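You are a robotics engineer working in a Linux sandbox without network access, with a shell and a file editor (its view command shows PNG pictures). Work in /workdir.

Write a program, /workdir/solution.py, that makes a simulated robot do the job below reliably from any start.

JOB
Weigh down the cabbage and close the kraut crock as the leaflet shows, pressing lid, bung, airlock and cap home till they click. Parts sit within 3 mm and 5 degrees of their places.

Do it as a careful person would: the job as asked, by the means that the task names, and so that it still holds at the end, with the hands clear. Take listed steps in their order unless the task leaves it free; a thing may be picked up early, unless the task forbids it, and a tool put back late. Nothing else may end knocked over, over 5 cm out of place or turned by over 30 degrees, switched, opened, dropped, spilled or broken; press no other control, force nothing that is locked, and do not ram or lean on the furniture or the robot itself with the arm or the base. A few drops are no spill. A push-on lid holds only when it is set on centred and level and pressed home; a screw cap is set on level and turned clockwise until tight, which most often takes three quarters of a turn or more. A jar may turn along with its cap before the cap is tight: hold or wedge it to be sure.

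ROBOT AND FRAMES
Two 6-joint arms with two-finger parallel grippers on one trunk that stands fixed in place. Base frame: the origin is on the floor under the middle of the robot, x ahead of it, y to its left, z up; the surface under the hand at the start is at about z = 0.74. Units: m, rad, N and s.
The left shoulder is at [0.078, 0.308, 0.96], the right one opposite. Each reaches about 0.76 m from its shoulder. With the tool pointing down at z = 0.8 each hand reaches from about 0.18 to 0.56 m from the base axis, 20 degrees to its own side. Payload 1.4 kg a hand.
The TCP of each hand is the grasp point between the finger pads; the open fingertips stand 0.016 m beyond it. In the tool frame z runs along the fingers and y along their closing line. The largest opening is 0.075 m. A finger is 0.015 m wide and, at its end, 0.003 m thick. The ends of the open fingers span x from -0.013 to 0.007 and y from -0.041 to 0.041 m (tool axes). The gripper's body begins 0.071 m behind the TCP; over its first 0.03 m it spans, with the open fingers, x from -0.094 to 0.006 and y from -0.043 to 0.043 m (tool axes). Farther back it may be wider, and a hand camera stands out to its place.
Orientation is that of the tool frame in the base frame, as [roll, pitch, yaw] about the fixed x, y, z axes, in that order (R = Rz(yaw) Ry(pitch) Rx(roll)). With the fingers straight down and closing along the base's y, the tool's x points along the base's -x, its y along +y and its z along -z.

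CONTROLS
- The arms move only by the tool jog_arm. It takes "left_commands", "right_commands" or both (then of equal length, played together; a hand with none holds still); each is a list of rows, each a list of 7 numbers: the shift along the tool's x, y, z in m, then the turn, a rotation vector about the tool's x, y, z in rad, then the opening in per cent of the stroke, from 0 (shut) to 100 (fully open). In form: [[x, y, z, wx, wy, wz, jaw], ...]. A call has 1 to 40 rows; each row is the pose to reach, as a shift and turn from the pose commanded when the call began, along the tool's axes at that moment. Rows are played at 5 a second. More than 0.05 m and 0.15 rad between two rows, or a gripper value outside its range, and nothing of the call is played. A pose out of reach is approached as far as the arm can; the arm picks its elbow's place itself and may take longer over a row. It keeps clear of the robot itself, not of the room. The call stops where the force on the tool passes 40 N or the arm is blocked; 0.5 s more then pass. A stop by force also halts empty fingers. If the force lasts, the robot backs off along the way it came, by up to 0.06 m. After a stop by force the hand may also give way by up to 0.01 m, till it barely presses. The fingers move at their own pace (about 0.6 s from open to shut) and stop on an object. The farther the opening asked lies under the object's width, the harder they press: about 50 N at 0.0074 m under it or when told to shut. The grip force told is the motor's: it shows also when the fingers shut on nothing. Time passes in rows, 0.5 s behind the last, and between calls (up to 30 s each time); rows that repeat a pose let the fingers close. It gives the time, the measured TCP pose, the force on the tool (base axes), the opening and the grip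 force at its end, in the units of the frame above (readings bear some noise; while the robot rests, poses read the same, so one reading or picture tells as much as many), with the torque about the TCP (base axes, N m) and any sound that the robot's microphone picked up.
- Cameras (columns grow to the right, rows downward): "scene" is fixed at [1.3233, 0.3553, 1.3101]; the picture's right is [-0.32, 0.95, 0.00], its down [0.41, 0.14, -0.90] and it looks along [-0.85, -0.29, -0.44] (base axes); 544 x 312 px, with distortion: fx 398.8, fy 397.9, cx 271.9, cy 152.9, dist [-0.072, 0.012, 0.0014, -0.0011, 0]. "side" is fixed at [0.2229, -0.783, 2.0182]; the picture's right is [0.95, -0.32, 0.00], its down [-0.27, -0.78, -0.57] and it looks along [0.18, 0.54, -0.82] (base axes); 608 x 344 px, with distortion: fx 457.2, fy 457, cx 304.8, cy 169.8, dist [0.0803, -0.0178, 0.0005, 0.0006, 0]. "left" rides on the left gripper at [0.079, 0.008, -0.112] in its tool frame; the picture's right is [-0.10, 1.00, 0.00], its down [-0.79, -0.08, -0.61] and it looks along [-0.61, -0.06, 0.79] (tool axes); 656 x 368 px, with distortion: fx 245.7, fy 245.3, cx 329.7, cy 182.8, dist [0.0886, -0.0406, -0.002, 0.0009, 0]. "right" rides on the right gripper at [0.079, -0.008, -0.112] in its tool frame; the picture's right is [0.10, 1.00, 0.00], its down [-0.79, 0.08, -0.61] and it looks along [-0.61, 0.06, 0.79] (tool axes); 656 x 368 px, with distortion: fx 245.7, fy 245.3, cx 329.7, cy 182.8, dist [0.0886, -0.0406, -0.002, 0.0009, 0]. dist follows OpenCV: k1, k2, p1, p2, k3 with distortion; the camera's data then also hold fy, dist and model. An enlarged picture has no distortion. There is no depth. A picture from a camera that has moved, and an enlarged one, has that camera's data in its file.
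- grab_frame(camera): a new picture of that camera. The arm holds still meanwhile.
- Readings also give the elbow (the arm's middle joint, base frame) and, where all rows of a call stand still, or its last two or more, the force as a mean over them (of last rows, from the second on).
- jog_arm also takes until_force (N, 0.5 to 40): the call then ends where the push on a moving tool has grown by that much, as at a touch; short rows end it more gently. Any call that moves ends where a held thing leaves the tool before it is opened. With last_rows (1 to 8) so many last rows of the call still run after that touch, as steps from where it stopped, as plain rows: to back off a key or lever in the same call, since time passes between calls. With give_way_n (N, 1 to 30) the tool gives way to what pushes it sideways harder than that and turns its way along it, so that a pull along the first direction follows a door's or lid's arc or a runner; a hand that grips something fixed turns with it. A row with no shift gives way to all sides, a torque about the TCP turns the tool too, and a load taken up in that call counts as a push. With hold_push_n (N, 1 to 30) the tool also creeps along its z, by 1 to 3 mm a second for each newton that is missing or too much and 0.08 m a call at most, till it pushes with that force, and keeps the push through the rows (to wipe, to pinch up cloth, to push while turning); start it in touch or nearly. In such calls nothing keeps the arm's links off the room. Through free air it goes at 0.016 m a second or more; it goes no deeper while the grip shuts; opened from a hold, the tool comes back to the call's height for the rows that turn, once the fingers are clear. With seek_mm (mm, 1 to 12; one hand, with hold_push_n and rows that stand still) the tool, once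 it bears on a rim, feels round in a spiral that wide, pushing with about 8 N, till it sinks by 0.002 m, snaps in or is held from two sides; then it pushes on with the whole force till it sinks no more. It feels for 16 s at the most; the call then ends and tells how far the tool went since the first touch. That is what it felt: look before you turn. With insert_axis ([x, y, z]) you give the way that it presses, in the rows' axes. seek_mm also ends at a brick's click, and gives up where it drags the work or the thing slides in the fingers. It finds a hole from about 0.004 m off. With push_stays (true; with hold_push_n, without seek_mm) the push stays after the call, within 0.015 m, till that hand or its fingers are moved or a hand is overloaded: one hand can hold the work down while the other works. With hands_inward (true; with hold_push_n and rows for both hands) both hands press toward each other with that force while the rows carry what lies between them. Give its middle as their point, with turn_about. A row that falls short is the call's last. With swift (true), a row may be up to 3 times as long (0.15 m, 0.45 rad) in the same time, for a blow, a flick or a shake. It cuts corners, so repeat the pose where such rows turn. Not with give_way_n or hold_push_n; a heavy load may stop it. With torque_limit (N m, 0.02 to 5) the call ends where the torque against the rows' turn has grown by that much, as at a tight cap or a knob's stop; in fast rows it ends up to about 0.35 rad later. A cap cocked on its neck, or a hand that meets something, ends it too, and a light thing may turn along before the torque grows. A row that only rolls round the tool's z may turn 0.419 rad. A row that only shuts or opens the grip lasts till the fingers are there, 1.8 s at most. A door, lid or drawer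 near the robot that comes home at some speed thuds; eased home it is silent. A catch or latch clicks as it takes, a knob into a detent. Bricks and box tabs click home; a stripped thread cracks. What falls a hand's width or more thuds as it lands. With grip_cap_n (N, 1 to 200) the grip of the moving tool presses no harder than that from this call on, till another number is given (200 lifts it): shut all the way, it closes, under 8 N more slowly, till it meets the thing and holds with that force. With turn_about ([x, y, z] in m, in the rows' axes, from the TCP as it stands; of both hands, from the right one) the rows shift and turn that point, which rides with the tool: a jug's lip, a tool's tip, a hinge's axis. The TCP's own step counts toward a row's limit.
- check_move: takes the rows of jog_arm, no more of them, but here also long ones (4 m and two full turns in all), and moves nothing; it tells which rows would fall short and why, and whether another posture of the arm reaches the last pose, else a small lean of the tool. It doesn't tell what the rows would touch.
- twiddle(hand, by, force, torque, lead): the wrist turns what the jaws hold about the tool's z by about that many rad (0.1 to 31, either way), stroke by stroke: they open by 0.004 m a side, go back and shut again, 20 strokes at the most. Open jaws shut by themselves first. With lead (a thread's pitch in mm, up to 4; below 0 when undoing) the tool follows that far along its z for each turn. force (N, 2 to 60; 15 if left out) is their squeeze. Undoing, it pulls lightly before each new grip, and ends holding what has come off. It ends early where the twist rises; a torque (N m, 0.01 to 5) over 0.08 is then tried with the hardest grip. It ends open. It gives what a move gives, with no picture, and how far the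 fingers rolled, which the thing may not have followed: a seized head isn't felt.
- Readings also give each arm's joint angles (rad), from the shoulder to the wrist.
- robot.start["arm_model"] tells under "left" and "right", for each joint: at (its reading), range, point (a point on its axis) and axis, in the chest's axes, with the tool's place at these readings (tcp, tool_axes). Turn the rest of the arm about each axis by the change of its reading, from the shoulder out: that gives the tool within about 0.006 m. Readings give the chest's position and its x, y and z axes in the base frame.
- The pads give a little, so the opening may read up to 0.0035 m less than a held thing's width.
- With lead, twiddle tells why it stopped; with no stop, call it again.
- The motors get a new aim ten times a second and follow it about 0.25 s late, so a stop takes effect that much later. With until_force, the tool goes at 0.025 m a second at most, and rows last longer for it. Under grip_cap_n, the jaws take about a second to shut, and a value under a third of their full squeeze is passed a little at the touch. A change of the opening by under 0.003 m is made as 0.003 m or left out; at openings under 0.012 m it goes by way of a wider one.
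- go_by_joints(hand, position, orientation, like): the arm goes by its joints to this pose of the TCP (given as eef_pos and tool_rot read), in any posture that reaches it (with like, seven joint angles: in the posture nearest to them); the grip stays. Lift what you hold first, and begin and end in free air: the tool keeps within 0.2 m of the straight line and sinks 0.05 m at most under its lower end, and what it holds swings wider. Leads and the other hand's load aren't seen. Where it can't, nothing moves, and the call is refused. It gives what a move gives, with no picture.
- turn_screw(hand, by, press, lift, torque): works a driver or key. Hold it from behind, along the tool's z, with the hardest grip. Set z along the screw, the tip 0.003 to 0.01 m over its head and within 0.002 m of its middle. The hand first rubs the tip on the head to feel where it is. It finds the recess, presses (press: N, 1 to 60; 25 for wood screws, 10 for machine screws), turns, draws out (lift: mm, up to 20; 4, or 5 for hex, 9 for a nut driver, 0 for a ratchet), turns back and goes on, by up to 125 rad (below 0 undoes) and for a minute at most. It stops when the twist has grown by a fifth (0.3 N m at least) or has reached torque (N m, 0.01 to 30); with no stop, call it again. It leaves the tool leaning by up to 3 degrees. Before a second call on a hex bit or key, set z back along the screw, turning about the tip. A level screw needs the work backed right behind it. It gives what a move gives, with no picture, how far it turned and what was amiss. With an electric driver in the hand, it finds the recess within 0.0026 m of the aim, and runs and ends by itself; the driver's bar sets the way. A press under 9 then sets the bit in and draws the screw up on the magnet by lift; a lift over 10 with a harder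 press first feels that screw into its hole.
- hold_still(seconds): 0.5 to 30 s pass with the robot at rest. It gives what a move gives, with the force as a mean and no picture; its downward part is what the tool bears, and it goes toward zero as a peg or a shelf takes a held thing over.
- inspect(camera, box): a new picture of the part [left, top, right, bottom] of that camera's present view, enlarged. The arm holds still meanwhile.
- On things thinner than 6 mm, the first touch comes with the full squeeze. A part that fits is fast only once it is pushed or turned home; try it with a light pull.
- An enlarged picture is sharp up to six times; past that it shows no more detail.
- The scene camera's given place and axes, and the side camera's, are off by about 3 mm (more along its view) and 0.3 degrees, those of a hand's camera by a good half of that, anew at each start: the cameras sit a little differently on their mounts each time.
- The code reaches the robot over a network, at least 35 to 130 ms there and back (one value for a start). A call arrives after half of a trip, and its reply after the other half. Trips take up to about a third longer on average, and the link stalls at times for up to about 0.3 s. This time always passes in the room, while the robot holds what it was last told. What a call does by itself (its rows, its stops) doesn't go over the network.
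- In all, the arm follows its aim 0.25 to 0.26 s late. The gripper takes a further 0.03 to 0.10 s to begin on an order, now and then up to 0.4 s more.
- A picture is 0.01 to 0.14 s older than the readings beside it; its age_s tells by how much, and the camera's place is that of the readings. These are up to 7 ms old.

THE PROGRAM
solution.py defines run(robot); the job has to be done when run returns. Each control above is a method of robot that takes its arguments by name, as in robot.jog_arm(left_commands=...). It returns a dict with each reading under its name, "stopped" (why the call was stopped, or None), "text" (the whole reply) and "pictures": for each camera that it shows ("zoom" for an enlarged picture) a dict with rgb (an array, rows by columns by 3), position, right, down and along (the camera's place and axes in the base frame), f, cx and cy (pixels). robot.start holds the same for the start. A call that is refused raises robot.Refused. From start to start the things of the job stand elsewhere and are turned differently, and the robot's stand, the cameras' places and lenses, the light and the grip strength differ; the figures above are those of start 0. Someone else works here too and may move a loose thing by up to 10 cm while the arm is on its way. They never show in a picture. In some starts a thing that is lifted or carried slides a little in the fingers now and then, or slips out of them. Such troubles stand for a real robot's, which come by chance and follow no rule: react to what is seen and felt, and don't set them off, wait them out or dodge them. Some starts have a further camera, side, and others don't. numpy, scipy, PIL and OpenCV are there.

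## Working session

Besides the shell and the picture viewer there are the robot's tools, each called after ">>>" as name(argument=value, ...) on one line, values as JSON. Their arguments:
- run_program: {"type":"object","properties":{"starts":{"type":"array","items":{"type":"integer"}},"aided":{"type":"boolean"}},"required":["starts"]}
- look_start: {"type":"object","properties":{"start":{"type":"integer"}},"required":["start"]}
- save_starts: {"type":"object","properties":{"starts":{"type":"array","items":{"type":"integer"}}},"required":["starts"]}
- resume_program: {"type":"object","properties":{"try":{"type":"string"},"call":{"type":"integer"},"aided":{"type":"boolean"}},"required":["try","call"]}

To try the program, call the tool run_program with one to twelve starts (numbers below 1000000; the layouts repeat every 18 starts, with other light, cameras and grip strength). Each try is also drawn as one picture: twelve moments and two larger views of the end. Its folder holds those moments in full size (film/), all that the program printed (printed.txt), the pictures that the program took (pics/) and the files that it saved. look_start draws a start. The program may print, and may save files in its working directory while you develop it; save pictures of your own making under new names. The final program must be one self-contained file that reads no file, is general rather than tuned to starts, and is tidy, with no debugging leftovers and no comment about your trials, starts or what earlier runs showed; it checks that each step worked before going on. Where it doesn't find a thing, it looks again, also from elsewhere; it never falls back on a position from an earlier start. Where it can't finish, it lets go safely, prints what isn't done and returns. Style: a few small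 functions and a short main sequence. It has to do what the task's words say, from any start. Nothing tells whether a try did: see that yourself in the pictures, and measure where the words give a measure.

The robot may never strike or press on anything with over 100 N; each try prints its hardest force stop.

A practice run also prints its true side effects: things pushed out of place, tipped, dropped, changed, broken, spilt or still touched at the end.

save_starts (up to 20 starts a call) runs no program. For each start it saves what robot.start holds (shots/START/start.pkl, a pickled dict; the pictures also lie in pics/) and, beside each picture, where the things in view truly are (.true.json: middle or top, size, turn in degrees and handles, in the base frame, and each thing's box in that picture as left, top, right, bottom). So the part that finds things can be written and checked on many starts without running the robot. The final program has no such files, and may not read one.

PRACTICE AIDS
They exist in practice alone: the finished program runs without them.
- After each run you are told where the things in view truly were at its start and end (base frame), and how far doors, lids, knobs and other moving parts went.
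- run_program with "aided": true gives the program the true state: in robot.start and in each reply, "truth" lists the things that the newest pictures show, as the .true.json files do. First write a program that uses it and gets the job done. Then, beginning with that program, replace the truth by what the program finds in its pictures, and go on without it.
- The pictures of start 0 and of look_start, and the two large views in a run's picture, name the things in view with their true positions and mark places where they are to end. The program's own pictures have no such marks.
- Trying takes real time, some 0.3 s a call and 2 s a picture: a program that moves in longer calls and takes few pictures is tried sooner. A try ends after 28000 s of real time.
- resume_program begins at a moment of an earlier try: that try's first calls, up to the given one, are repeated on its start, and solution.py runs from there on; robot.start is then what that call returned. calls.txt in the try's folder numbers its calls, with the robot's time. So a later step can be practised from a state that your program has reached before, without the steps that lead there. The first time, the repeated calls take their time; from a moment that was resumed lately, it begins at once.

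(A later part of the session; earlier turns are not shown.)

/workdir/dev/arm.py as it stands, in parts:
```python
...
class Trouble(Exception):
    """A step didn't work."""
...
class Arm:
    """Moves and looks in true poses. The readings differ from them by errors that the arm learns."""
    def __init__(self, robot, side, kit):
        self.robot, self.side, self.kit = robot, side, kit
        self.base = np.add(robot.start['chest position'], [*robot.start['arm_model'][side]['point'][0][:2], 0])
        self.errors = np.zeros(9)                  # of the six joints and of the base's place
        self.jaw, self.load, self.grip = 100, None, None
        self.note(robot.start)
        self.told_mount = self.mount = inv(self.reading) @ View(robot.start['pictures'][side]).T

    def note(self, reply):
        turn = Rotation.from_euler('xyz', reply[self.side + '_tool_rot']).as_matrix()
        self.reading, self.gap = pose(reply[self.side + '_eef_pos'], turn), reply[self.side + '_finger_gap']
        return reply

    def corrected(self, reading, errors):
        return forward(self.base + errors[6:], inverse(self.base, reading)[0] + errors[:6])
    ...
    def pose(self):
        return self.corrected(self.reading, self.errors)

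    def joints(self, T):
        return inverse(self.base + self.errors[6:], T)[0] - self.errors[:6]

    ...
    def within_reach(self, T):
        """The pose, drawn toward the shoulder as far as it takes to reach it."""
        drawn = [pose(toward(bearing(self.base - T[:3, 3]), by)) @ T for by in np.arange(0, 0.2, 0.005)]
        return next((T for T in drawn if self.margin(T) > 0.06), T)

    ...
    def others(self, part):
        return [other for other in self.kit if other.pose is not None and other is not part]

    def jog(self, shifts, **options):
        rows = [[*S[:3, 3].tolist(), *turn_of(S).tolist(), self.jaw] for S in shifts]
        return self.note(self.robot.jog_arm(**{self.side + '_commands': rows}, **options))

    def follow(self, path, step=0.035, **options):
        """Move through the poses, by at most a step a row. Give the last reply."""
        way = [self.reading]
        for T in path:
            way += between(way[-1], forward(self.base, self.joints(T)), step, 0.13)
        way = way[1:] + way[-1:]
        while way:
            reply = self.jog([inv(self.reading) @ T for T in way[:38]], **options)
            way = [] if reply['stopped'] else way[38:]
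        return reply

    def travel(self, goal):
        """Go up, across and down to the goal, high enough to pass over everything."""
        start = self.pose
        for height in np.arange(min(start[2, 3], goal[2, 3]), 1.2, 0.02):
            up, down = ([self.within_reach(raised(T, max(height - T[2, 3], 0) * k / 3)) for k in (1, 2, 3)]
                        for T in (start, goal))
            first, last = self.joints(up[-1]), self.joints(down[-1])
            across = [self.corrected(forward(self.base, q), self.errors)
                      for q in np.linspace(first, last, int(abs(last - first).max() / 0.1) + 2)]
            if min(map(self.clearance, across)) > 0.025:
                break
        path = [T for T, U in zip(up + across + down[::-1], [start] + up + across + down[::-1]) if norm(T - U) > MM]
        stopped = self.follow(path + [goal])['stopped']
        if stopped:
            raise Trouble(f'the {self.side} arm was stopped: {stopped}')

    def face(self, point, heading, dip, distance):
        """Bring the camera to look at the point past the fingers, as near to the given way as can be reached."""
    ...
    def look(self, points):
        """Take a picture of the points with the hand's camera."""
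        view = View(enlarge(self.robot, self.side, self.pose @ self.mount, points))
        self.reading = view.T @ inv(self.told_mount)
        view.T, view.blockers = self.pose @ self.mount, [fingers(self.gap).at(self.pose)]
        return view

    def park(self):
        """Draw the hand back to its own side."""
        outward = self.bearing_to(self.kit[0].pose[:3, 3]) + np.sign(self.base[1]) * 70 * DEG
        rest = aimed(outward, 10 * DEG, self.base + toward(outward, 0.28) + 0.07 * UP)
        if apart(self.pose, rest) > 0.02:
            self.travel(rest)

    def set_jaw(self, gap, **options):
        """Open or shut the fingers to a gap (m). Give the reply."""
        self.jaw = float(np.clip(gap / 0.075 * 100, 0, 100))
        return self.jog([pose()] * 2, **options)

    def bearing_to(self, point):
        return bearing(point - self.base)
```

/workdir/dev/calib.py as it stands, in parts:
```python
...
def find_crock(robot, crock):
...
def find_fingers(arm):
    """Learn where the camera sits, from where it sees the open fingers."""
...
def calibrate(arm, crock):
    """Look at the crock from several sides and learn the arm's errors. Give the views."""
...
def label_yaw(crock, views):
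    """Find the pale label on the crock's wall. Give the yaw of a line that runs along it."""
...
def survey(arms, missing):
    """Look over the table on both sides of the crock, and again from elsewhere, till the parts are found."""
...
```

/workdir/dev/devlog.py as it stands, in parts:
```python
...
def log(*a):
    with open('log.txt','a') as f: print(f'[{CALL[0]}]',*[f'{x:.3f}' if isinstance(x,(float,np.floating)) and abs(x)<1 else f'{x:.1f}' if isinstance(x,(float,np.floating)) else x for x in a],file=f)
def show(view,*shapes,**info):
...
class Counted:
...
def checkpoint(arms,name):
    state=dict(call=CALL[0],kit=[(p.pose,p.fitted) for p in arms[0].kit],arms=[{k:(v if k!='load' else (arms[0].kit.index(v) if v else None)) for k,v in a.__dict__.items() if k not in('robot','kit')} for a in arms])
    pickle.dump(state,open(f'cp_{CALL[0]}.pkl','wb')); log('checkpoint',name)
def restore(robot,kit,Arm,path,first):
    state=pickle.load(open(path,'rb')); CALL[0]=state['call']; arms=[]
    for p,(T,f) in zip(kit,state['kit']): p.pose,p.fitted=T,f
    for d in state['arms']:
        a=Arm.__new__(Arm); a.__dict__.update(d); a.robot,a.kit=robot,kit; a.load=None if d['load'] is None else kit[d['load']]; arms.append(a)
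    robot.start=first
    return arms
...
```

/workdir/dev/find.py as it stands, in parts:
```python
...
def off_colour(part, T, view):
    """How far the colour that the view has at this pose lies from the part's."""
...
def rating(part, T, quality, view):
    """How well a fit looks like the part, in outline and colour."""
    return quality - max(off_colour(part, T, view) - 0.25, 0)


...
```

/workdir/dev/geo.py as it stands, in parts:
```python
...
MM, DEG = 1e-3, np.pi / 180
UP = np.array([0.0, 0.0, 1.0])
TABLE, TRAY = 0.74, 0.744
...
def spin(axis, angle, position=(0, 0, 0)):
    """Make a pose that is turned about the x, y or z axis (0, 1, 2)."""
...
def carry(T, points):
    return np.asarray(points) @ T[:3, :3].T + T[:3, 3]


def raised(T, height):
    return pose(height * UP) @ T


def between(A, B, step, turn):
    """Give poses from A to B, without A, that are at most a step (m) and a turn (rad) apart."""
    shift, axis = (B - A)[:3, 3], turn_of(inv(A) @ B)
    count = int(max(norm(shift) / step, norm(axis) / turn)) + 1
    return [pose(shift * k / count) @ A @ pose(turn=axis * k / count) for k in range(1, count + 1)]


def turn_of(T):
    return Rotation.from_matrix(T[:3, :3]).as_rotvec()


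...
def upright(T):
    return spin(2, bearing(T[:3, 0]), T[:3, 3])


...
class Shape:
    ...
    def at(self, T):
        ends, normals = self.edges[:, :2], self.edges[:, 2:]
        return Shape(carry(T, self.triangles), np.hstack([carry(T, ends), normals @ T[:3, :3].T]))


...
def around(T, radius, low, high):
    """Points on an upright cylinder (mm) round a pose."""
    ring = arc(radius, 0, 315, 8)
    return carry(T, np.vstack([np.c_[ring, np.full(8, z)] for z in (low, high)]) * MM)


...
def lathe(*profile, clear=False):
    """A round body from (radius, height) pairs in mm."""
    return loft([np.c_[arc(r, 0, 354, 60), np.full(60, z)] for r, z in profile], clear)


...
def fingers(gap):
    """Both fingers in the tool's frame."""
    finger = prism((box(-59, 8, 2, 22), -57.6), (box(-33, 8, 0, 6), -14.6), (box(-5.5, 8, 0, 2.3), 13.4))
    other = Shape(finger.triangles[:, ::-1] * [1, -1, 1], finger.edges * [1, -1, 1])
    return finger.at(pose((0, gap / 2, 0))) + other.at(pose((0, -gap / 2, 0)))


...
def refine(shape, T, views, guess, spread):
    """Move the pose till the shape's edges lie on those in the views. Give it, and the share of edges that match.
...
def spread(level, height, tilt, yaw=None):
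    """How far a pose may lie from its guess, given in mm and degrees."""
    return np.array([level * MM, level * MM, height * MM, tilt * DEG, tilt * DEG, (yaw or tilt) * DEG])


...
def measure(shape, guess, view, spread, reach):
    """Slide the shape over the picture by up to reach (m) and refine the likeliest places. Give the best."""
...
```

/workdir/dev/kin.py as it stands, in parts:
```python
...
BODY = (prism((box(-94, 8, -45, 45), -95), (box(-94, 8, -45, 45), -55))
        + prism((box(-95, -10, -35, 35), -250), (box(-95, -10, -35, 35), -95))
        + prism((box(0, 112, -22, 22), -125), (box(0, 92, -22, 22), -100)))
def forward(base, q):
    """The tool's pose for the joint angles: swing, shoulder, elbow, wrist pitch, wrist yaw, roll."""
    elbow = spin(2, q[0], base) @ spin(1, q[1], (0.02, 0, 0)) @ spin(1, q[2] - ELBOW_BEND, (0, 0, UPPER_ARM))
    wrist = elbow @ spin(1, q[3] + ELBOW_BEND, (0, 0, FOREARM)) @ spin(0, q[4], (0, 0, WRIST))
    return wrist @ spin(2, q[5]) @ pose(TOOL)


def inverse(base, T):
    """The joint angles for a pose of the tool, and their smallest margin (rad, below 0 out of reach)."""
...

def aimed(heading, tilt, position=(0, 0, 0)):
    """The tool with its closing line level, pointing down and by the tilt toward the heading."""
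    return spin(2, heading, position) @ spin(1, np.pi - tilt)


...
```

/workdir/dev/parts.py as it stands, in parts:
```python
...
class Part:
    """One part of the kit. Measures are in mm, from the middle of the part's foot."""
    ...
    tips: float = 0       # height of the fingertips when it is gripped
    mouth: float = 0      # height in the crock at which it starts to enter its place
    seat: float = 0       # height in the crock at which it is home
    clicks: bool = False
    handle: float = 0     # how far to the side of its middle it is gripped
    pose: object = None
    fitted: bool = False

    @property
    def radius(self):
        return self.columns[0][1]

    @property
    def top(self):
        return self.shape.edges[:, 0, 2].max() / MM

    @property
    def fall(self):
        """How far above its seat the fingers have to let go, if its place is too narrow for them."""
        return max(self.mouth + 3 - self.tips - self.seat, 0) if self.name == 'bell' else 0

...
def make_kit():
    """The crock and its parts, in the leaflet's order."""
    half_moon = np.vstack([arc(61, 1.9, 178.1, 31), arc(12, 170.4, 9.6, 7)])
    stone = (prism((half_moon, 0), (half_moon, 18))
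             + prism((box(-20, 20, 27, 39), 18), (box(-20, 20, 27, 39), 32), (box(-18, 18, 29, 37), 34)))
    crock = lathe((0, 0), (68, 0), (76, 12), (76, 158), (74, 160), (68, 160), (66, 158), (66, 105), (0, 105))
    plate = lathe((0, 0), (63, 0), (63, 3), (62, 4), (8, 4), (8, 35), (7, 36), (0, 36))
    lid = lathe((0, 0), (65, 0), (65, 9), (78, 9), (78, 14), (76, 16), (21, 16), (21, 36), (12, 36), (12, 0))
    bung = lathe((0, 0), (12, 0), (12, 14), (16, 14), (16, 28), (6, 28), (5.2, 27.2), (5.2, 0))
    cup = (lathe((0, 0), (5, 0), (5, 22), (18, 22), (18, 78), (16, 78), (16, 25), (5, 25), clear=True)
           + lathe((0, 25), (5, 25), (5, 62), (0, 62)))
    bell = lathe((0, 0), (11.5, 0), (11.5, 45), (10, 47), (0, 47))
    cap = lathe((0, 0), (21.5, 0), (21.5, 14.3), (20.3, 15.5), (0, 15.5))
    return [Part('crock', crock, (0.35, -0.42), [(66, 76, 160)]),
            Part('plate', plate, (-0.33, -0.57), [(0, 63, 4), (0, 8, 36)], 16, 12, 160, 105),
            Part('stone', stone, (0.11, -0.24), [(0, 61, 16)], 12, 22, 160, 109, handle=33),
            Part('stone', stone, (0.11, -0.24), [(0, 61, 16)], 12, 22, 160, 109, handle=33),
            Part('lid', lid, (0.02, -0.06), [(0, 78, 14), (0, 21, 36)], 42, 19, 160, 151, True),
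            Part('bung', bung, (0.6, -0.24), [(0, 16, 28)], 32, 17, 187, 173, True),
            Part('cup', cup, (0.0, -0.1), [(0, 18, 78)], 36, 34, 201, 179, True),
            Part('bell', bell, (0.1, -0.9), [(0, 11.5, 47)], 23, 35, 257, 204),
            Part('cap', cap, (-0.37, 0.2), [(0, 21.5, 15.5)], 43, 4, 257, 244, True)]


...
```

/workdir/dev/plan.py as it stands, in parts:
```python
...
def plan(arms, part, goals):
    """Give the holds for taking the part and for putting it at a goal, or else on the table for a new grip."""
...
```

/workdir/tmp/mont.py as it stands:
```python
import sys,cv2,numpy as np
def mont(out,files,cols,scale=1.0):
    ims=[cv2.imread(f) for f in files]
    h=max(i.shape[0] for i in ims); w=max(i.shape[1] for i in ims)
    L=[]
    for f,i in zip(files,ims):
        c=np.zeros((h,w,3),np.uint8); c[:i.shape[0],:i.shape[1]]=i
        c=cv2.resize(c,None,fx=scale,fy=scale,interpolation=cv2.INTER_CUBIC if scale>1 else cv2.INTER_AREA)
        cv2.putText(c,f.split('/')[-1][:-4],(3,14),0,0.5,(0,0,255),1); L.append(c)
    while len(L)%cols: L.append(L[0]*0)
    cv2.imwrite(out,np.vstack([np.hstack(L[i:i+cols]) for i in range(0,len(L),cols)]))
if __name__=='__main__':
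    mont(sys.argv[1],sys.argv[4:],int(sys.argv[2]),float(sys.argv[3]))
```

```bash
cd /workdir && python3 - <<'EOF'
p='dev/parts.py'; s=open(p).read()
a=s.index("    bung = lathe"); b=s.index("    return [Part('crock'")
s=s[:a]+"""    bung = lathe((0, 0), (10, 0), (11.5, 3), (11.5, 14), (16, 14), (16, 28), (6.2, 28), (6.2, 0))
    cup = (lathe((0, 0), (3.9, 0), (5, 3), (5, 22), (18, 22), (18, 78), (16, 78), (16, 25), (5, 25), clear=True)
           + lathe((0, 25), (5, 25), (5, 61), (4.2, 62), (0, 62)))
    bell = lathe((0, 0), (11.5, 0), (11.5, 45), (10, 47), (0, 47))
    cap = lathe((0, 0), (21.5, 0), (21.5, 13.5), (20.3, 15.5), (0, 15.5))
"""+s[b:]
open(p,'w').write(s)

p='dev/kin.py'; s=open(p).read()
s=s.replace("BODY = ","COMPLIANCE = np.array([0.004, 0.004, 0.0057, 0.095, 0.095, 0.095])      # rad for each N m\nBODY = ")
s=s.replace("def aimed(",'''def loaded(base, T, force):
    """The pose to command so that the soft joints press straight down with the force (N) at T."""
    q = inverse(base, T)[0]
    levers = np.array([forward(base, q + 1e-4 * axis)[2, 3] - T[2, 3] for axis in np.eye(6)]) / 1e-4
    return forward(base, q - force * levers * COMPLIANCE)


def aimed(''')
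open(p,'w').write(s)

p='dev/arm.py'; s=open(p).read()
s=s.replace("""        self.reading, self.gap = pose(reply[self.side + '_eef_pos'], turn), reply[self.side + '_finger_gap']
        return reply
""","""        self.reading, self.gap = pose(reply[self.side + '_eef_pos'], turn), reply[self.side + '_finger_gap']
        self.clicked |= any(sound in reply.get('heard', '') for sound in ('snap', 'click'))
        return reply
""")
s=s.replace("        self.jaw, self.load, self.grip = 100, None, None\n","        self.jaw, self.load, self.grip, self.clicked = 100, None, None, False\n")
s=s.replace("""    def joints(self, T):""","""    @property
    def held(self):
        return self.pose @ inv(self.grip)

    def joints(self, T):""")
a=s.index("    def follow(self"); b=s.index("    def travel(self")
s=s[:a]+'''    def follow(self, path, step=0.035):
        """Move through the poses, by at most a step a row."""
        way = [self.reading]
        for T in path:
            way += between(way[-1], forward(self.base, self.joints(T)), step, 0.13)
        way = way[1:] + way[-1:]
        for first in range(0, len(way), 38):
            reply = self.jog([inv(self.reading) @ T for T in way[first:first + 38]])
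            if reply['stopped']:
                raise Trouble(f"the {self.side} arm {reply['stopped']}")

    def settle(self, goal, within=1.2):
        """Go to a pose, and correct by the readings till the soft joints leave the tool within so many mm of it."""
        self.follow([goal], step=0.01)
        for _ in range(5):
            miss = (self.pose - goal)[:3, 3]
            if norm(miss * (1, 1, 0.7)) < within * MM:
                break
            self.follow([pose(0.3 * miss) @ goal])
        log(' settle', _, (self.pose - goal)[:3, 3] / MM)

    def press(self, most):
        """Press straight down, harder and harder till it clicks or the force (N) is reached, and ease off."""
        start = aim = self.reading
        for force in (*np.arange(5, most + 1, 3), 0):
            if self.clicked and force:
                continue
            new = loaded(self.base, start, force)
            reply = self.jog([inv(aim) @ T for T in between(aim, new, 0.015, 0.08) + [new] * 2])
            aim = self.reading if reply['stopped'] else new
            log(' press', force, reply[self.side + '_contact_force'], (self.reading - start)[:3, 3] / MM, turn_of(self.reading @ inv(start)) / DEG, self.gap / MM, reply.get('heard', ''), reply['stopped'] or '')
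            if reply['stopped']:
                break

'''+s[b:]
s=s.replace("""        stopped = self.follow(path + [goal])['stopped']
        if stopped:
            raise Trouble(f'the {self.side} arm was stopped: {stopped}')
""","""        self.follow(path + [goal])
""")
open(p,'w').write(s)
EOF
cat > dev/job.py <<'EOF'
from calib import *
from plan import *


# ---------------------------------------------------------------- taking

def squeezed(arm, part):
    """The part's shape, narrowed if the fingers squash it."""
    scale = min((arm.gap + 1.5 * MM) / (part.width * MM), 1) if arm.load and part.radius < 30 else 1
    return part.shape.at(np.diag([1, scale, 1, 1]))


def sight(arm, part, guess, doubt, reach):
    """Measure a part's pose with the hand's camera. Give the pose and the view."""
    view = arm.look(around(guess, part.radius + reach / MM, -reach / MM, part.top + reach / MM))
    view.blockers += [other.solid for other in arm.others(part)]
    T, quality = measure(squeezed(arm, part), guess, view, doubt, reach)
    show(view, squeezed(arm, part).at(T), name=part.name, T=T, hand=arm.pose, gap=arm.gap)
    log('sight', part.name, (T - guess)[:3, 3] / MM, turn_of(T @ inv(guess)) / DEG, quality, off_colour(part, T, view))
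    if rating(part, T, quality, view) < 0.35:
        raise Trouble(f'the {part.name} is not where it should be')
    return T, view


def pick_up(part, hold):
    """Look at the part closely, grip it and lift it."""
    arm, views = hold.arm, []
    part.pose = hold.place
    arm.jaw = min(100, (hold.width + 0.024) / 0.075 * 100)
    rise = (part.top - part.tips + 12) * MM
    for back in (0.07, 0):
        above = raised(part.pose @ hold.grip, rise) @ pose((0, 0, -back))
        arm.travel(above) if back else arm.follow([above])
        T, view = sight(arm, part, part.pose, spread(8, 2, 0.5, 5), 0.012)
        views.append(view)
        T, _ = refine(part.shape, T, views, part.pose, spread(8, 2, 0.5, 5))
        part.pose = upright(T) if part.handle else pose(T[:3, 3], part.pose[:3, :3])
    arm.follow([raised(part.pose @ hold.grip, rise)])
    arm.settle(part.pose @ hold.grip)
    reply = arm.set_jaw(0, grip_cap_n=45 if part.radius > 30 else 28)
    log('grip', part.name, arm.gap / MM, reply[arm.side + '_finger_force'], (arm.pose - part.pose @ hold.grip)[:3, 3] / MM)
    if not 0.7 * hold.width < arm.gap < hold.width + 0.003:
        raise Trouble(f'the {part.name} was not gripped')
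    arm.load, arm.grip = part, inv(part.pose) @ arm.pose
    arm.follow([raised(arm.pose, 0.05)], step=0.015)
    arm.grip = inv(sight(arm, part, arm.held, spread(2, 2, 3), 0.006)[0]) @ arm.pose


def lower(arm, place, clear):
    """Lower the held part to the place, in short stages below the height that is clear. Tell if nothing bore it up."""
    for height in np.arange(clear, 0.002, -0.004):
        arm.follow([raised(place, height) @ arm.grip], step=0.01)
        log(' lower', height / MM, (arm.held - raised(place, height))[:3, 3] / MM)
        if (arm.held - place)[2, 3] > height + 0.0045:
            return False
    return True


def let_go(arm):
    """Open the fingers and draw them off the part."""
    part = arm.load
    part.pose = raised(upright(arm.held), -part.fall * MM * (arm.held[2, 3] > TABLE + 0.1))
    arm.set_jaw(arm.gap + 0.009)
    arm.load = None
    if part.pose[2, 3] < TABLE + 0.14:
        arm.follow([arm.within_reach(raised(arm.pose, 0.06))], step=0.015)
    else:
        arm.follow([raised(arm.pose, 0.004), raised(arm.pose, 0.01) @ pose((0, 0, -0.06))], step=0.015)


def set_aside(arm, place):
    """Stand the held part on a place on the table."""
    arm.travel(raised(place, 0.03) @ arm.grip)
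    lower(arm, place, 0.024)
    arm.settle(raised(place, 0.8 * MM) @ arm.grip)
    let_go(arm)


# ---------------------------------------------------------------- fitting

def move_stack(kit, shift):
    for part in kit:
        if part.fitted:
            part.pose = pose(shift) @ part.pose


def relate(cameras, part, guess, below=45):
    """Measure the part against the mouth that it goes into, in each camera's picture. Give its pose.

    The crock and all that is in it are moved to where the first camera sees that mouth."""
    arm, kit, views = cameras[0], cameras[0].kit, []
    socket = [other for other in kit if other.fitted and (other.clicks or other is kit[0])][-1]
    rim = socket.shape.at(pose(-socket.top * MM * UP))
    for camera in cameras:
        view = camera.look(around(guess, max(part.radius + 10, 36), -below, part.top + 8))
        if camera is not arm:
            view.blockers += [(fingers(arm.gap) + BODY).at(arm.pose)]
        seen, mouth = copy(view), raised(socket.pose, socket.top * MM)
        seen.blockers = view.blockers + [part.shape.at(guess)]
        found, quality = measure(rim, mouth, seen, spread(5, 3, 1), 0.01)
        show(view, rim.at(found))
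        log(' mouth', camera.side, (found - mouth)[:3, 3] / MM, turn_of(found @ inv(mouth)) / DEG, quality)
        if quality < 0.3:
            raise Trouble(f'the {socket.name} is not where it should be')
        if camera is arm:
            move_stack(kit, (found - mouth)[:3, 3])
        else:
            view.T = pose((mouth - found)[:3, 3]) @ view.T
        view.blockers += [other.solid for other in kit if other.fitted]
        views.append(view)
    T, _ = measure(squeezed(arm, part), guess, views[0], spread(3, 3, 3), 0.006)
    T, quality = refine(squeezed(arm, part), T, views, guess, spread(3, 3, 3))
    for view in views:
        show(view, squeezed(arm, part).at(T), name=part.name, T=T, hand=arm.pose, gap=arm.gap, crock=kit[0].pose)
    log(' part', (T - guess)[:3, 3] / MM, turn_of(T @ inv(guess)) / DEG, quality, rating(part, T, quality, views[0]))
    if rating(part, T, quality, views[0]) < 0.25:
        raise Trouble(f'the {part.name} is not where it should be')
    return T


def align(cameras, part, goal):
    """Bring the held part to the goal, which is given in the crock's frame."""
    arm, crock = cameras[0], cameras[0].kit[0]
    for step in range(6):
        arm.grip = inv(relate(cameras, part, arm.held)) @ arm.pose
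        miss = inv(crock.pose @ goal) @ arm.held
        log(' miss', miss[:3, 3] / MM, turn_of(miss) / DEG)
        if step and norm(miss[:2, 3]) < 1.5 * MM and norm(turn_of(miss)) < 1 * DEG:
            return
        arm.settle(crock.pose @ goal @ arm.grip)
    raise Trouble(f'the {part.name} could not be lined up')


def insert(cameras, part, goal):
    """Line the held part up over its place, lower it, and press it home if it has to click."""
    arm, crock = cameras[0], cameras[0].kit[0]
    depth = (part.mouth - part.seat - part.fall) * MM
    arm.travel(raised(crock.pose @ goal, depth + 0.006) @ arm.grip)
    for eye in cameras[1:]:
        point = carry(crock.pose, part.mouth * MM * UP)
        eye.face(point, arm.bearing_to(point) - np.sign(eye.base[1]) * 85 * DEG, 25 * DEG, 0.28)
    for attempt in range(4):
        align(cameras, part, raised(goal, depth + 0.006))
        checkpoint(ARMS, 'aligned ' + part.name)
        place, arm.clicked = crock.pose @ goal, False
        arm.settle(raised(place, depth + 0.002) @ arm.grip, 0.8)
        if lower(arm, place, depth - 0.002):
            if not part.clicks:
                return arm.settle(raised(place, 0.8 * MM) @ arm.grip, 0.8)
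            arm.follow([place @ arm.grip])
            log(' seat', (arm.held - place)[:3, 3] / MM)
            arm.press(29 + 3 * min(attempt, 2))
            cameras[1].look(around(place, 45, -10, part.top + 10))
            if arm.clicked:
                return
        arm.follow([raised(place, depth + 0.008) @ arm.grip], step=0.01)
    raise Trouble(f'the {part.name} did not go home')


def check(cameras, part, goal):
    """See that the part sits at its place."""
    arm, crock = cameras[0], cameras[0].kit[0]
    if len(cameras) == 1:
        point = carry(crock.pose, 0.13 * UP)
        arm.face(point, arm.bearing_to(point), 65 * DEG, 0.22)
    part.pose = relate(cameras, part, part.pose, 160 if part.name == 'lid' else 45)
    miss = inv(raised(crock.pose @ goal, -part.fall * MM)) @ part.pose
    log('placed', part.name, miss[:3, 3] / MM, turn_of(miss) / DEG)
    if not part.clicks and (norm(miss[:3, 3]) > 2.5 * MM or norm(turn_of(miss)[:3 if part.handle else 2]) > 3.5 * DEG):
        log('the part is off')
    part.pose, part.fitted = raised(crock.pose @ goal, -part.fall * MM), True


def places_for(kit, part):
    """The poses at which the part may be let go. The stones' straight edges run along the crock's label."""
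    place = raised(kit[0].pose, (part.seat + part.fall) * MM)
    places = [place, place @ spin(2, np.pi)] if part.handle else [place]
    taken = [other.pose for other in kit if other.fitted and other.handle and part.handle]
    return [T for T in places if all(T[:3, 0] @ other[:3, 0] < 0 for other in taken)]


def install(arms, part):
    kit = arms[0].kit
    while not part.fitted:
        take, put = plan(arms, part, places_for(kit, part))
        arm, other = sorted(arms, key=lambda arm: arm is not take.arm)
        goal = inv(kit[0].pose) @ put.place
        other.park()
        pick_up(part, take)
        checkpoint(arms, 'holding ' + part.name)
        if put.place[2, 3] < TRAY:
            set_aside(arm, put.place)
        else:
            cameras = [arm, other] if part.mouth > 160 or part.clicks else [arm]
            insert(cameras, part, goal)
            let_go(arm)
            check(cameras, part, goal)
            checkpoint(arms, 'fitted ' + part.name)


def run(robot):
    kit = make_kit()
    crock = kit[0]
    arms = [Arm(robot, side, kit) for side in ('left', 'right')]
    views = [find_crock(robot, crock)]
    for arm in arms:
        find_fingers(arm)
    for arm, other in (arms, arms[::-1]):
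        other.park()
        views += calibrate(arm, crock)
    arms[1].park()
    crock.pose = crock.pose @ spin(2, label_yaw(crock, views))
    survey(arms, kit[1:])
    checkpoint(arms, 'surveyed')
    build(arms)


def build(arms):
    global ARMS
    ARMS = arms
    arms[0].kit[0].fitted = True
    for arm in arms: arm.clicked = False
    for part in arms[0].kit[1:]:
        install(arms, part)
    for arm in arms:
        arm.park()
EOF
cat > solution.py <<'EOF'
import sys; sys.path.insert(0,'/workdir/dev')
from devlog import *
from job import *
import truth, job
def run(robot):
    robot=Counted(robot); kit=make_kit()
    arms=restore(robot,kit,Arm,'/workdir/runs/016_start1/cp_141.pkl',truth.start(1))
    try: build(arms)
    except Trouble as e: print(e)
EOF
```

```text
(no output)
```

>>> resume_program(try="016_start1", call=141)

```text
start 1: the program ran to its end; ended at 298 s after 33 calls; force stops 0; side effects: none; picture: runs/019_start1/film.png
truly, at the start (base frame, m): kraut crock middle [0.521, -0.032, 0.82], turned -1.0 degrees; brine plate middle [0.632, 0.206, 0.762], turned -88.0 degrees; stone weight middle [0.474, 0.287, 0.761], turned 2.0 degrees; stone weight middle [0.477, 0.177, 0.761], turned 2.0 degrees; airlock bell middle [0.544, -0.333, 0.767], turned -122.0 degrees; crock lid middle [0.67, -0.275, 0.762], turned -90.0 degrees; bung middle [0.54, -0.21, 0.758], turned -90.0 degrees; airlock cup middle [0.53, -0.28, 0.783], turned -90.0 degrees; dust cap middle [0.585, -0.405, 0.752], turned -90.0 degrees; airlock parts tray middle [0.605, -0.305, 0.751], turned -90.0 degrees; crock weights tray middle [0.56, 0.244, 0.747], turned -88.0 degrees
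truly, at the end (base frame, m): kraut crock middle [0.521, -0.032, 0.82], turned -1.0 degrees; brine plate middle [0.521, -0.031, 0.863], turned -125.0 degrees; stone weight middle [0.519, -0.063, 0.866], turned 179.0 degrees; stone weight middle [0.52, 0.001, 0.866], turned -2.0 degrees; airlock bell middle [0.544, -0.333, 0.767], turned -122.0 degrees; crock lid middle [0.521, -0.032, 0.909], turned -43.0 degrees; bung middle [0.54, -0.21, 0.758], turned -90.0 degrees; airlock cup middle [0.53, -0.28, 0.783], turned -90.0 degrees; dust cap middle [0.585, -0.405, 0.752], turned -90.0 degrees; crock weights tray middle [0.56, 0.244, 0.747], turned -88.0 degrees; airlock parts tray middle [0.605, -0.305, 0.751], turned -90.0 degrees
the crock is not where it should be
```

```bash
cd /workdir && cat runs/019_start1/log.txt | cut -c1-200; cat runs/019_start1/printed.txt
```

```text
[141] plan lid right 45.0 0.042 5.7 [522.3 -34.4 892.7]
[143] sight lid [ 1.4  -3.63  1.65] [-0.39  0.02 -0.1 ] 0.816 0.015
[145] sight lid [ 0.12 -0.22  0.55] [-0.39  0.   -0.32] 0.846 0.022
[148]  settle 1 [-0.3  -0.35 -1.58]
[149] grip lid 40.6 44.7 [-0.51  0.45 -2.08]
[151] sight lid [-0.33  0.21  1.14] [-0.43  0.18  0.12] 0.852 0.018
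[151] checkpoint holding lid
[154]  mouth right [-0.73  1.74 -0.48] [-0.02 -0.17  0.  ] 0.866
[155]  mouth left [ 0.55  0.19 -1.24] [-0.38 -0.35 -0.05] 0.792
[155]  part [ 0.33  0.24 -0.02] [-0.14  0.07  0.33] 0.735 0.735
[155]  miss [-0.28 -3.77  0.28] [-0.48  0.23  0.  ]
[157]  settle 1 [-0.8  -0.29 -0.49]
[158]  mouth right [ 0.76 -0.94  0.67] [-0.05 -0.16 -0.  ] 0.863
[159]  mouth left [-0.09  0.99 -2.23] [-0.3  -0.23 -0.04] 0.760
[159]  part [ 0.29 -0.05 -0.23] [-0.14  0.06  0.14] 0.678 0.678
[159]  miss [-0.77  1.14 -1.37] [-0.14  0.06  0.32]
[159] checkpoint aligned lid
[163]  settle 3 [-0.17 -0.01  0.44]
[164]  lower 7.0 [-0.09 -0.6   0.15]
[165]  lower 3.0 [ 0.25 -1.84  0.93]
[166]  seat [ 0.22 -0.56  0.34]
[167]  press 5 [-0.1, 0.7, 8.1] [-0.8 -0.7 -2.6] [-0.23  0.07  0.24] 40.6  
[168]  press 8 [-0.6, 0.9, 9.4] [-1.3 -1.5 -3.6] [-0.29  0.16  0.35] 40.6  
[169]  press 11 [-1.2, 1.2, 14.9] [-3.  -1.9 -6.9] [-0.7   0.45  0.44] 40.6 snap 
[170]  press 0 [-0.8, 1.4, -3.7] [-0.6  0.6 -1.2] [-0.19 -0.38  0.55] 40.6  
[174]  mouth right [0. 0. 0.] [0. 0. 0.] 0.000
the crock is not where it should be
```

```bash
cd /workdir && python3 - <<'EOF'
p='dev/job.py'; s=open(p).read()
s=s.replace("""    part.pose = relate(cameras, part, part.pose, 160 if part.name == 'lid' else 45)""","""    part.pose = relate(cameras[-1:] if part.clicks else cameras, part, part.pose, 160 if part.name == 'lid' else 45)""")
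open(p,'w').write(s)
EOF
grep -n "relate(cameras" dev/job.py; ls runs | tail -3
```

```text
87:def relate(cameras, part, guess, below=45):
125:        arm.grip = inv(relate(cameras, part, arm.held)) @ arm.pose
166:    part.pose = relate(cameras[-1:] if part.clicks else cameras, part, part.pose, 160 if part.name == 'lid' else 45)
017_start1
018_start1
019_start1
```

>>> resume_program(try="016_start1", call=141)

```text
start 1: the program ran to its end; ended at 462 s after 152 calls; force stops 0; side effects: none; picture: runs/020_start1/film.png
truly, at the start (base frame, m): kraut crock middle [0.521, -0.032, 0.82], turned -1.0 degrees; brine plate middle [0.632, 0.206, 0.762], turned -88.0 degrees; stone weight middle [0.474, 0.287, 0.761], turned 2.0 degrees; stone weight middle [0.477, 0.177, 0.761], turned 2.0 degrees; airlock bell middle [0.544, -0.333, 0.767], turned -122.0 degrees; crock lid middle [0.67, -0.275, 0.762], turned -90.0 degrees; bung middle [0.54, -0.21, 0.758], turned -90.0 degrees; airlock cup middle [0.53, -0.28, 0.783], turned -90.0 degrees; dust cap middle [0.585, -0.405, 0.752], turned -90.0 degrees; airlock parts tray middle [0.605, -0.305, 0.751], turned -90.0 degrees; crock weights tray middle [0.56, 0.244, 0.747], turned -88.0 degrees
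truly, at the end (base frame, m): kraut crock middle [0.521, -0.032, 0.82], turned -1.0 degrees; brine plate middle [0.521, -0.031, 0.863], turned -125.0 degrees; stone weight middle [0.519, -0.063, 0.866], turned 179.0 degrees; stone weight middle [0.52, 0.001, 0.866], turned -2.0 degrees; airlock bell middle [0.524, -0.032, 0.968], turned -86.0 degrees; crock lid middle [0.521, -0.032, 0.909], turned -43.0 degrees; bung middle [0.521, -0.032, 0.927], turned -72.0 degrees; airlock cup middle [0.522, -0.032, 0.958], turned -60.0 degrees; dust cap middle [0.585, -0.405, 0.752], turned -90.0 degrees; crock weights tray middle [0.56, 0.244, 0.747], turned -88.0 degrees; airlock parts tray middle [0.605, -0.305, 0.751], turned -90.0 degrees
the bell is not where it should be
```

```bash
cd /workdir && d=$(ls -d runs/* | tail -1); echo $d; sed -n '25,$p' $d/log.txt | cut -c1-200; cat $d/printed.txt
```

```text
runs/020_start1
[168]  press 0 [-2.3, -2.4, -1.2] [-1.2  0.1 -1.3] [ 0.05 -0.24  0.43] 40.6  
[172]  mouth left [ 1.65 -0.45  0.  ] [-0.08 -0.26 -0.  ] 0.727
[172]  part [0.63 1.84 0.02] [-0.21 -0.15  0.13] 0.812 0.812
[172] placed lid [-0.12  1.49 -1.05] [-0.25 -0.02  0.58]
[172] checkpoint fitted lid
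[172] plan bung right 40.0 0.032 5.1 [522.94 -32.29 914.6 ]
[175] sight bung [ 1.35 -0.75  0.36] [-0.04  0.3   0.06] 0.826 0.142
[177] sight bung [ 0.69 -1.3   0.3 ] [-0.14  0.09 -0.09] 0.815 0.058
[180]  settle 1 [-0.1  -0.16  1.19]
[181] grip bung 27.0 25.4 [-0.7   0.44  0.08]
[183] sight bung [ 1.14  0.89 -0.36] [-0.08  0.29 -0.05] 0.695 0.238
[183] checkpoint holding bung
[186]  mouth right [-0.68 -1.79 -0.12] [ 0.15 -0.2  -0.04] 0.765
[187]  mouth left [-0.82  2.4  -1.39] [-0.12 -0.09  0.03] 0.771
[187]  part [ 0.91  0.7  -1.02] [-0.19  0.01  0.07] 0.912 0.905
[187]  miss [3.74 0.42 0.12] [-0.08  0.   -0.07]
[188]  settle 0 [-0.03 -0.31  0.1 ]
[189]  mouth right [ 0.09 -0.27  0.21] [ 0.12 -0.18  0.01] 0.760
[190]  mouth left [-0.88  2.7  -1.61] [-0.15 -0.08  0.03] 0.763
[190]  part [0.15 0.26 0.17] [ 0.05 -0.02 -0.16] 0.885 0.862
[190]  miss [0.01 0.17 0.04] [-0.05  0.19  0.18]
[190] checkpoint aligned bung
[195]  settle 4 [ 0.3  -0.22  0.48]
[196]  lower 12.0 [-1.11 -0.26 -0.04]
[197]  lower 8.0 [0.25 0.38 1.39]
[198]  lower 4.0 [ 0.58 -0.29  3.74]
[199]  seat [0.65 0.01 5.85]
[200]  press 5 [-4.6, -2.3, 14.0] [-0.8 -0.2 -7. ] [-0.15  0.72  0.11] 30.4  
[201]  press 8 [-5.2, -1.9, 18.6] [ -0.8  -0.5 -11.4] [-0.37  1.32  0.11] 30.4 snap 
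[202]  press 0 [-4.0, -2.6, 4.2] [ 0.   1.2 -7.7] [-0.25  1.13  0.34] 30.2  
[206]  mouth left [-1.05  2.86 -1.4 ] [-0.08 -0.06  0.05] 0.779
[206]  part [ 0.31 -0.04 -0.34] [-0.23  0.35 -0.01] 0.916 0.895
[206] placed bung [ 0.18 -2.21 -0.89] [-0.02  0.42  0.52]
[206] checkpoint fitted bung
[206] plan cup right 45.0 0.036 5.2 [521.29 -31.49 919.28]
[209] sight cup [-0.13 -0.34  0.39] [-0.3   0.37 -1.28] 0.614 0.056
[211] sight cup [-0.32  0.68  0.5 ] [-0.32  0.3  -1.01] 0.663 0.056
[214]  settle 1 [ 0.03 -0.64  0.63]
[215] grip cup 35.1 27.4 [ 0.44 -0.54  0.72]
[217] sight cup [-2.27 -0.45  1.7 ] [-0.33 -1.09 -0.88] 0.577 0.055
[217] checkpoint holding cup
[220]  mouth right [ 1.36 -1.58  1.21] [-0.16  0.05 -0.  ] 0.710
[221]  mouth left [ 0.67  0.63 -2.03] [-0.01  0.06 -0.  ] 0.680
[221]  part [ 2.1   1.74 -1.26] [-0.64  1.17 -0.64] 0.562 0.562
[221]  miss [ 1.41  1.02 -3.52] [-0.05  1.68 -0.84]
[222]  settle 0 [ 0.16  0.98 -0.42]
[223]  mouth right [ 0.74 -1.22  0.08] [-0.09  0.05  0.  ] 0.705
[224]  mouth left [ 0.16  1.52 -2.32] [ 0.05  0.08 -0.  ] 0.693
[224]  part [0.1  0.05 0.2 ] [ 0.14 -0.08 -0.14] 0.559 0.559
[224]  miss [ 0.68  2.17 -0.3 ] [ 0.05 -0.1   0.06]
[225]  settle 0 [-0.06 -1.11  0.53]
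[226]  mouth right [-0.25  0.01 -0.33] [-0.12  0.03  0.  ] 0.707
[227]  mouth left [ 0.46  1.51 -2.03] [ 0.08  0.14 -0.01] 0.702
[227]  part [-0.23  0.17 -0.18] [ 0.03 -0.11  0.43] 0.551 0.551
[227]  miss [-0.4  -0.84  0.7 ] [-0.09 -0.23  0.5 ]
[227] checkpoint aligned cup
[229]  settle 1 [ 0.24 -0.68  0.42]
[230]  lower 20.0 [ 0.36  0.97 -0.27]
[231]  lower 16.0 [0.16 1.37 2.85]
[232]  lower 12.0 [0.45 1.37 5.36]
[234]  mouth right [-0.32  0.33 -0.12] [-0.13  0.05 -0.  ] 0.687
[235]  mouth left [ 0.76  1.12 -1.9 ] [ 0.04  0.08 -0.  ] 0.682
[235]  part [-0.43 -0.17  0.34] [-0.17  0.44 -0.84] 0.543 0.543
[235]  miss [-0.4  -0.38 -5.15] [ 0.15  1.15 -0.76]
[238]  settle 2 [-0.77  0.28 -0.4 ]
[239]  mouth right [-0.02  0.84  0.65] [-0.03  0.1  -0.  ] 0.699
[240]  mouth left [ 0.34  0.84 -2.17] [0.06 0.2  0.01] 0.684
[240]  part [0.34 0.18 0.66] [0.05 0.03 0.55] 0.540 0.540
[240]  miss [-0.43 -0.16 -0.39] [-0.01 -0.14  0.82]
[240] checkpoint aligned cup
[243]  settle 2 [0.66 0.18 0.4 ]
[244]  lower 20.0 [-0.59 -0.75  1.21]
[245]  lower 16.0 [-0.38  0.22 -0.47]
[246]  lower 12.0 [-0.14  0.3   0.8 ]
[247]  lower 8.0 [-0.43  0.21 -1.87]
[248]  lower 4.0 [0.04 0.22 1.  ]
[249]  seat [-0.19  0.17  0.5 ]
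[250]  press 5 [-1.2, 1.9, 9.4] [-0.1 -1.9 -2.3] [ 0.07  0.11 -0.05] 35.1  
[251]  press 8 [-1.7, -0.1, 12.6] [-0.8 -1.7 -3.8] [-0.12  0.33  0.03] 35.1  
[252]  press 11 [-2.4, -1.3, 15.4] [-2.6 -1.4 -6.8] [-0.5   0.97  0.01] 35.1 snap 
[253]  press 0 [-0.2, -0.2, 3.8] [ 0.3 -0.8 -1.5] [-0.1   0.    0.03] 35.1  
[257]  mouth left [ 0.18  1.15 -1.89] [0.03 0.17 0.  ] 0.620
[257]  part [ 0.37  0.83 -0.48] [-0.85  0.6  -0.08] 0.493 0.493
[257] placed cup [-0.28 -1.04  0.4 ] [-0.43  0.95  0.29]
[257] checkpoint fitted cup
[257] plan bell right 55.0 0.023 5.4 [522.99 -31.96 964.88]
[260] sight bell [ 0.66 -2.61 -0.56] [-0.43  0.08  0.25] 0.906 0.318
[262] sight bell [-0.29 -0.35  0.57] [-0.42  0.01 -0.93] 0.919 0.161
[264]  settle 0 [0.33 0.57 1.09]
[265] grip bell 22.0 25.1 [0.53 0.57 1.49]
[267] sight bell [1.13 1.94 1.78] [ 2.18 -0.65  0.24] 0.889 0.327
[267] checkpoint holding bell
[270]  mouth right [ 1.42 -0.47  1.25] [-0.16  0.22 -0.  ] 0.509
[271]  mouth left [-1.11  1.48 -0.97] [-0.09  0.47 -0.01] 0.484
[271]  part [ 1.06  0.5  -0.68] [-0.53  1.12 -0.7 ] 0.820 0.674
[271]  miss [-2.39  2.4  -1.36] [ 0.12  1.31 -0.57]
[272]  settle 0 [ 0.23  0.13 -0.64]
[273]  mouth right [ 0.47 -1.54 -0.04] [-0.16  0.3  -0.04] 0.516
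[274]  mouth left [-1.51  2.88 -1.06] [-0.06  0.47 -0.  ] 0.484
[274]  part [-0.24 -0.12  0.4 ] [ 0.04  0.08 -0.65] 0.820 0.639
[274]  miss [ 0.24  1.68 -0.21] [ 0.19  0.18 -0.62]
[275]  settle 0 [0.34 0.5  0.88]
[276]  mouth right [-0.35 -0.11  0.02] [-0.19  0.37 -0.  ] 0.525
[277]  mouth left [-0.81  2.54 -1.31] [-0.05  0.51 -0.  ] 0.492
[277]  part [-0.49  0.05  0.48] [ 0.03  0.2  -0.5 ] 0.824 0.641
[277]  miss [0.61 0.17 1.36] [-0.2   0.03 -0.51]
[277] checkpoint aligned bell
[280]  settle 2 [0.65 0.02 0.51]
[281]  lower 30.0 [-0.29  0.36 -1.11]
[282]  lower 26.0 [ 0.17 -0.42  0.1 ]
[283]  lower 22.0 [-1.58  0.09 -1.42]
[284]  lower 18.0 [ 0.75 -0.23  1.34]
[285]  lower 14.0 [-0.73  0.44 -0.98]
[286]  lower 10.0 [-0.2  -0.67  1.92]
[287]  lower 6.0 [-0.2   0.34  0.21]
[289]  settle 1 [ 0.79 -0.07  0.01]
[292]  mouth right [-0.54  0.69 -0.15] [-0.14  0.55  0.  ] 0.568
[293]  mouth left [-0.83  2.54 -0.71] [ 0.04  0.5  -0.  ] 0.521
[293]  part [ 0.15  0.28 -1.1 ] [-0.37  0.65 -0.56] 0.668 0.200
the bell is not where it should be
```

```bash
cd /workdir/runs/020_start1; ls v27[67]* v29*; python3 ../../tmp/mont.py ../../tmp/m.png 2 1 $(ls v276* v277* v292* v293* | head -8)
```

```text
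v276_063.jpg
v277_064.jpg
v277_065.jpg
v277_066.jpg
v292_067.jpg
v293_068.jpg
v293_069.jpg
v293_070.jpg
```

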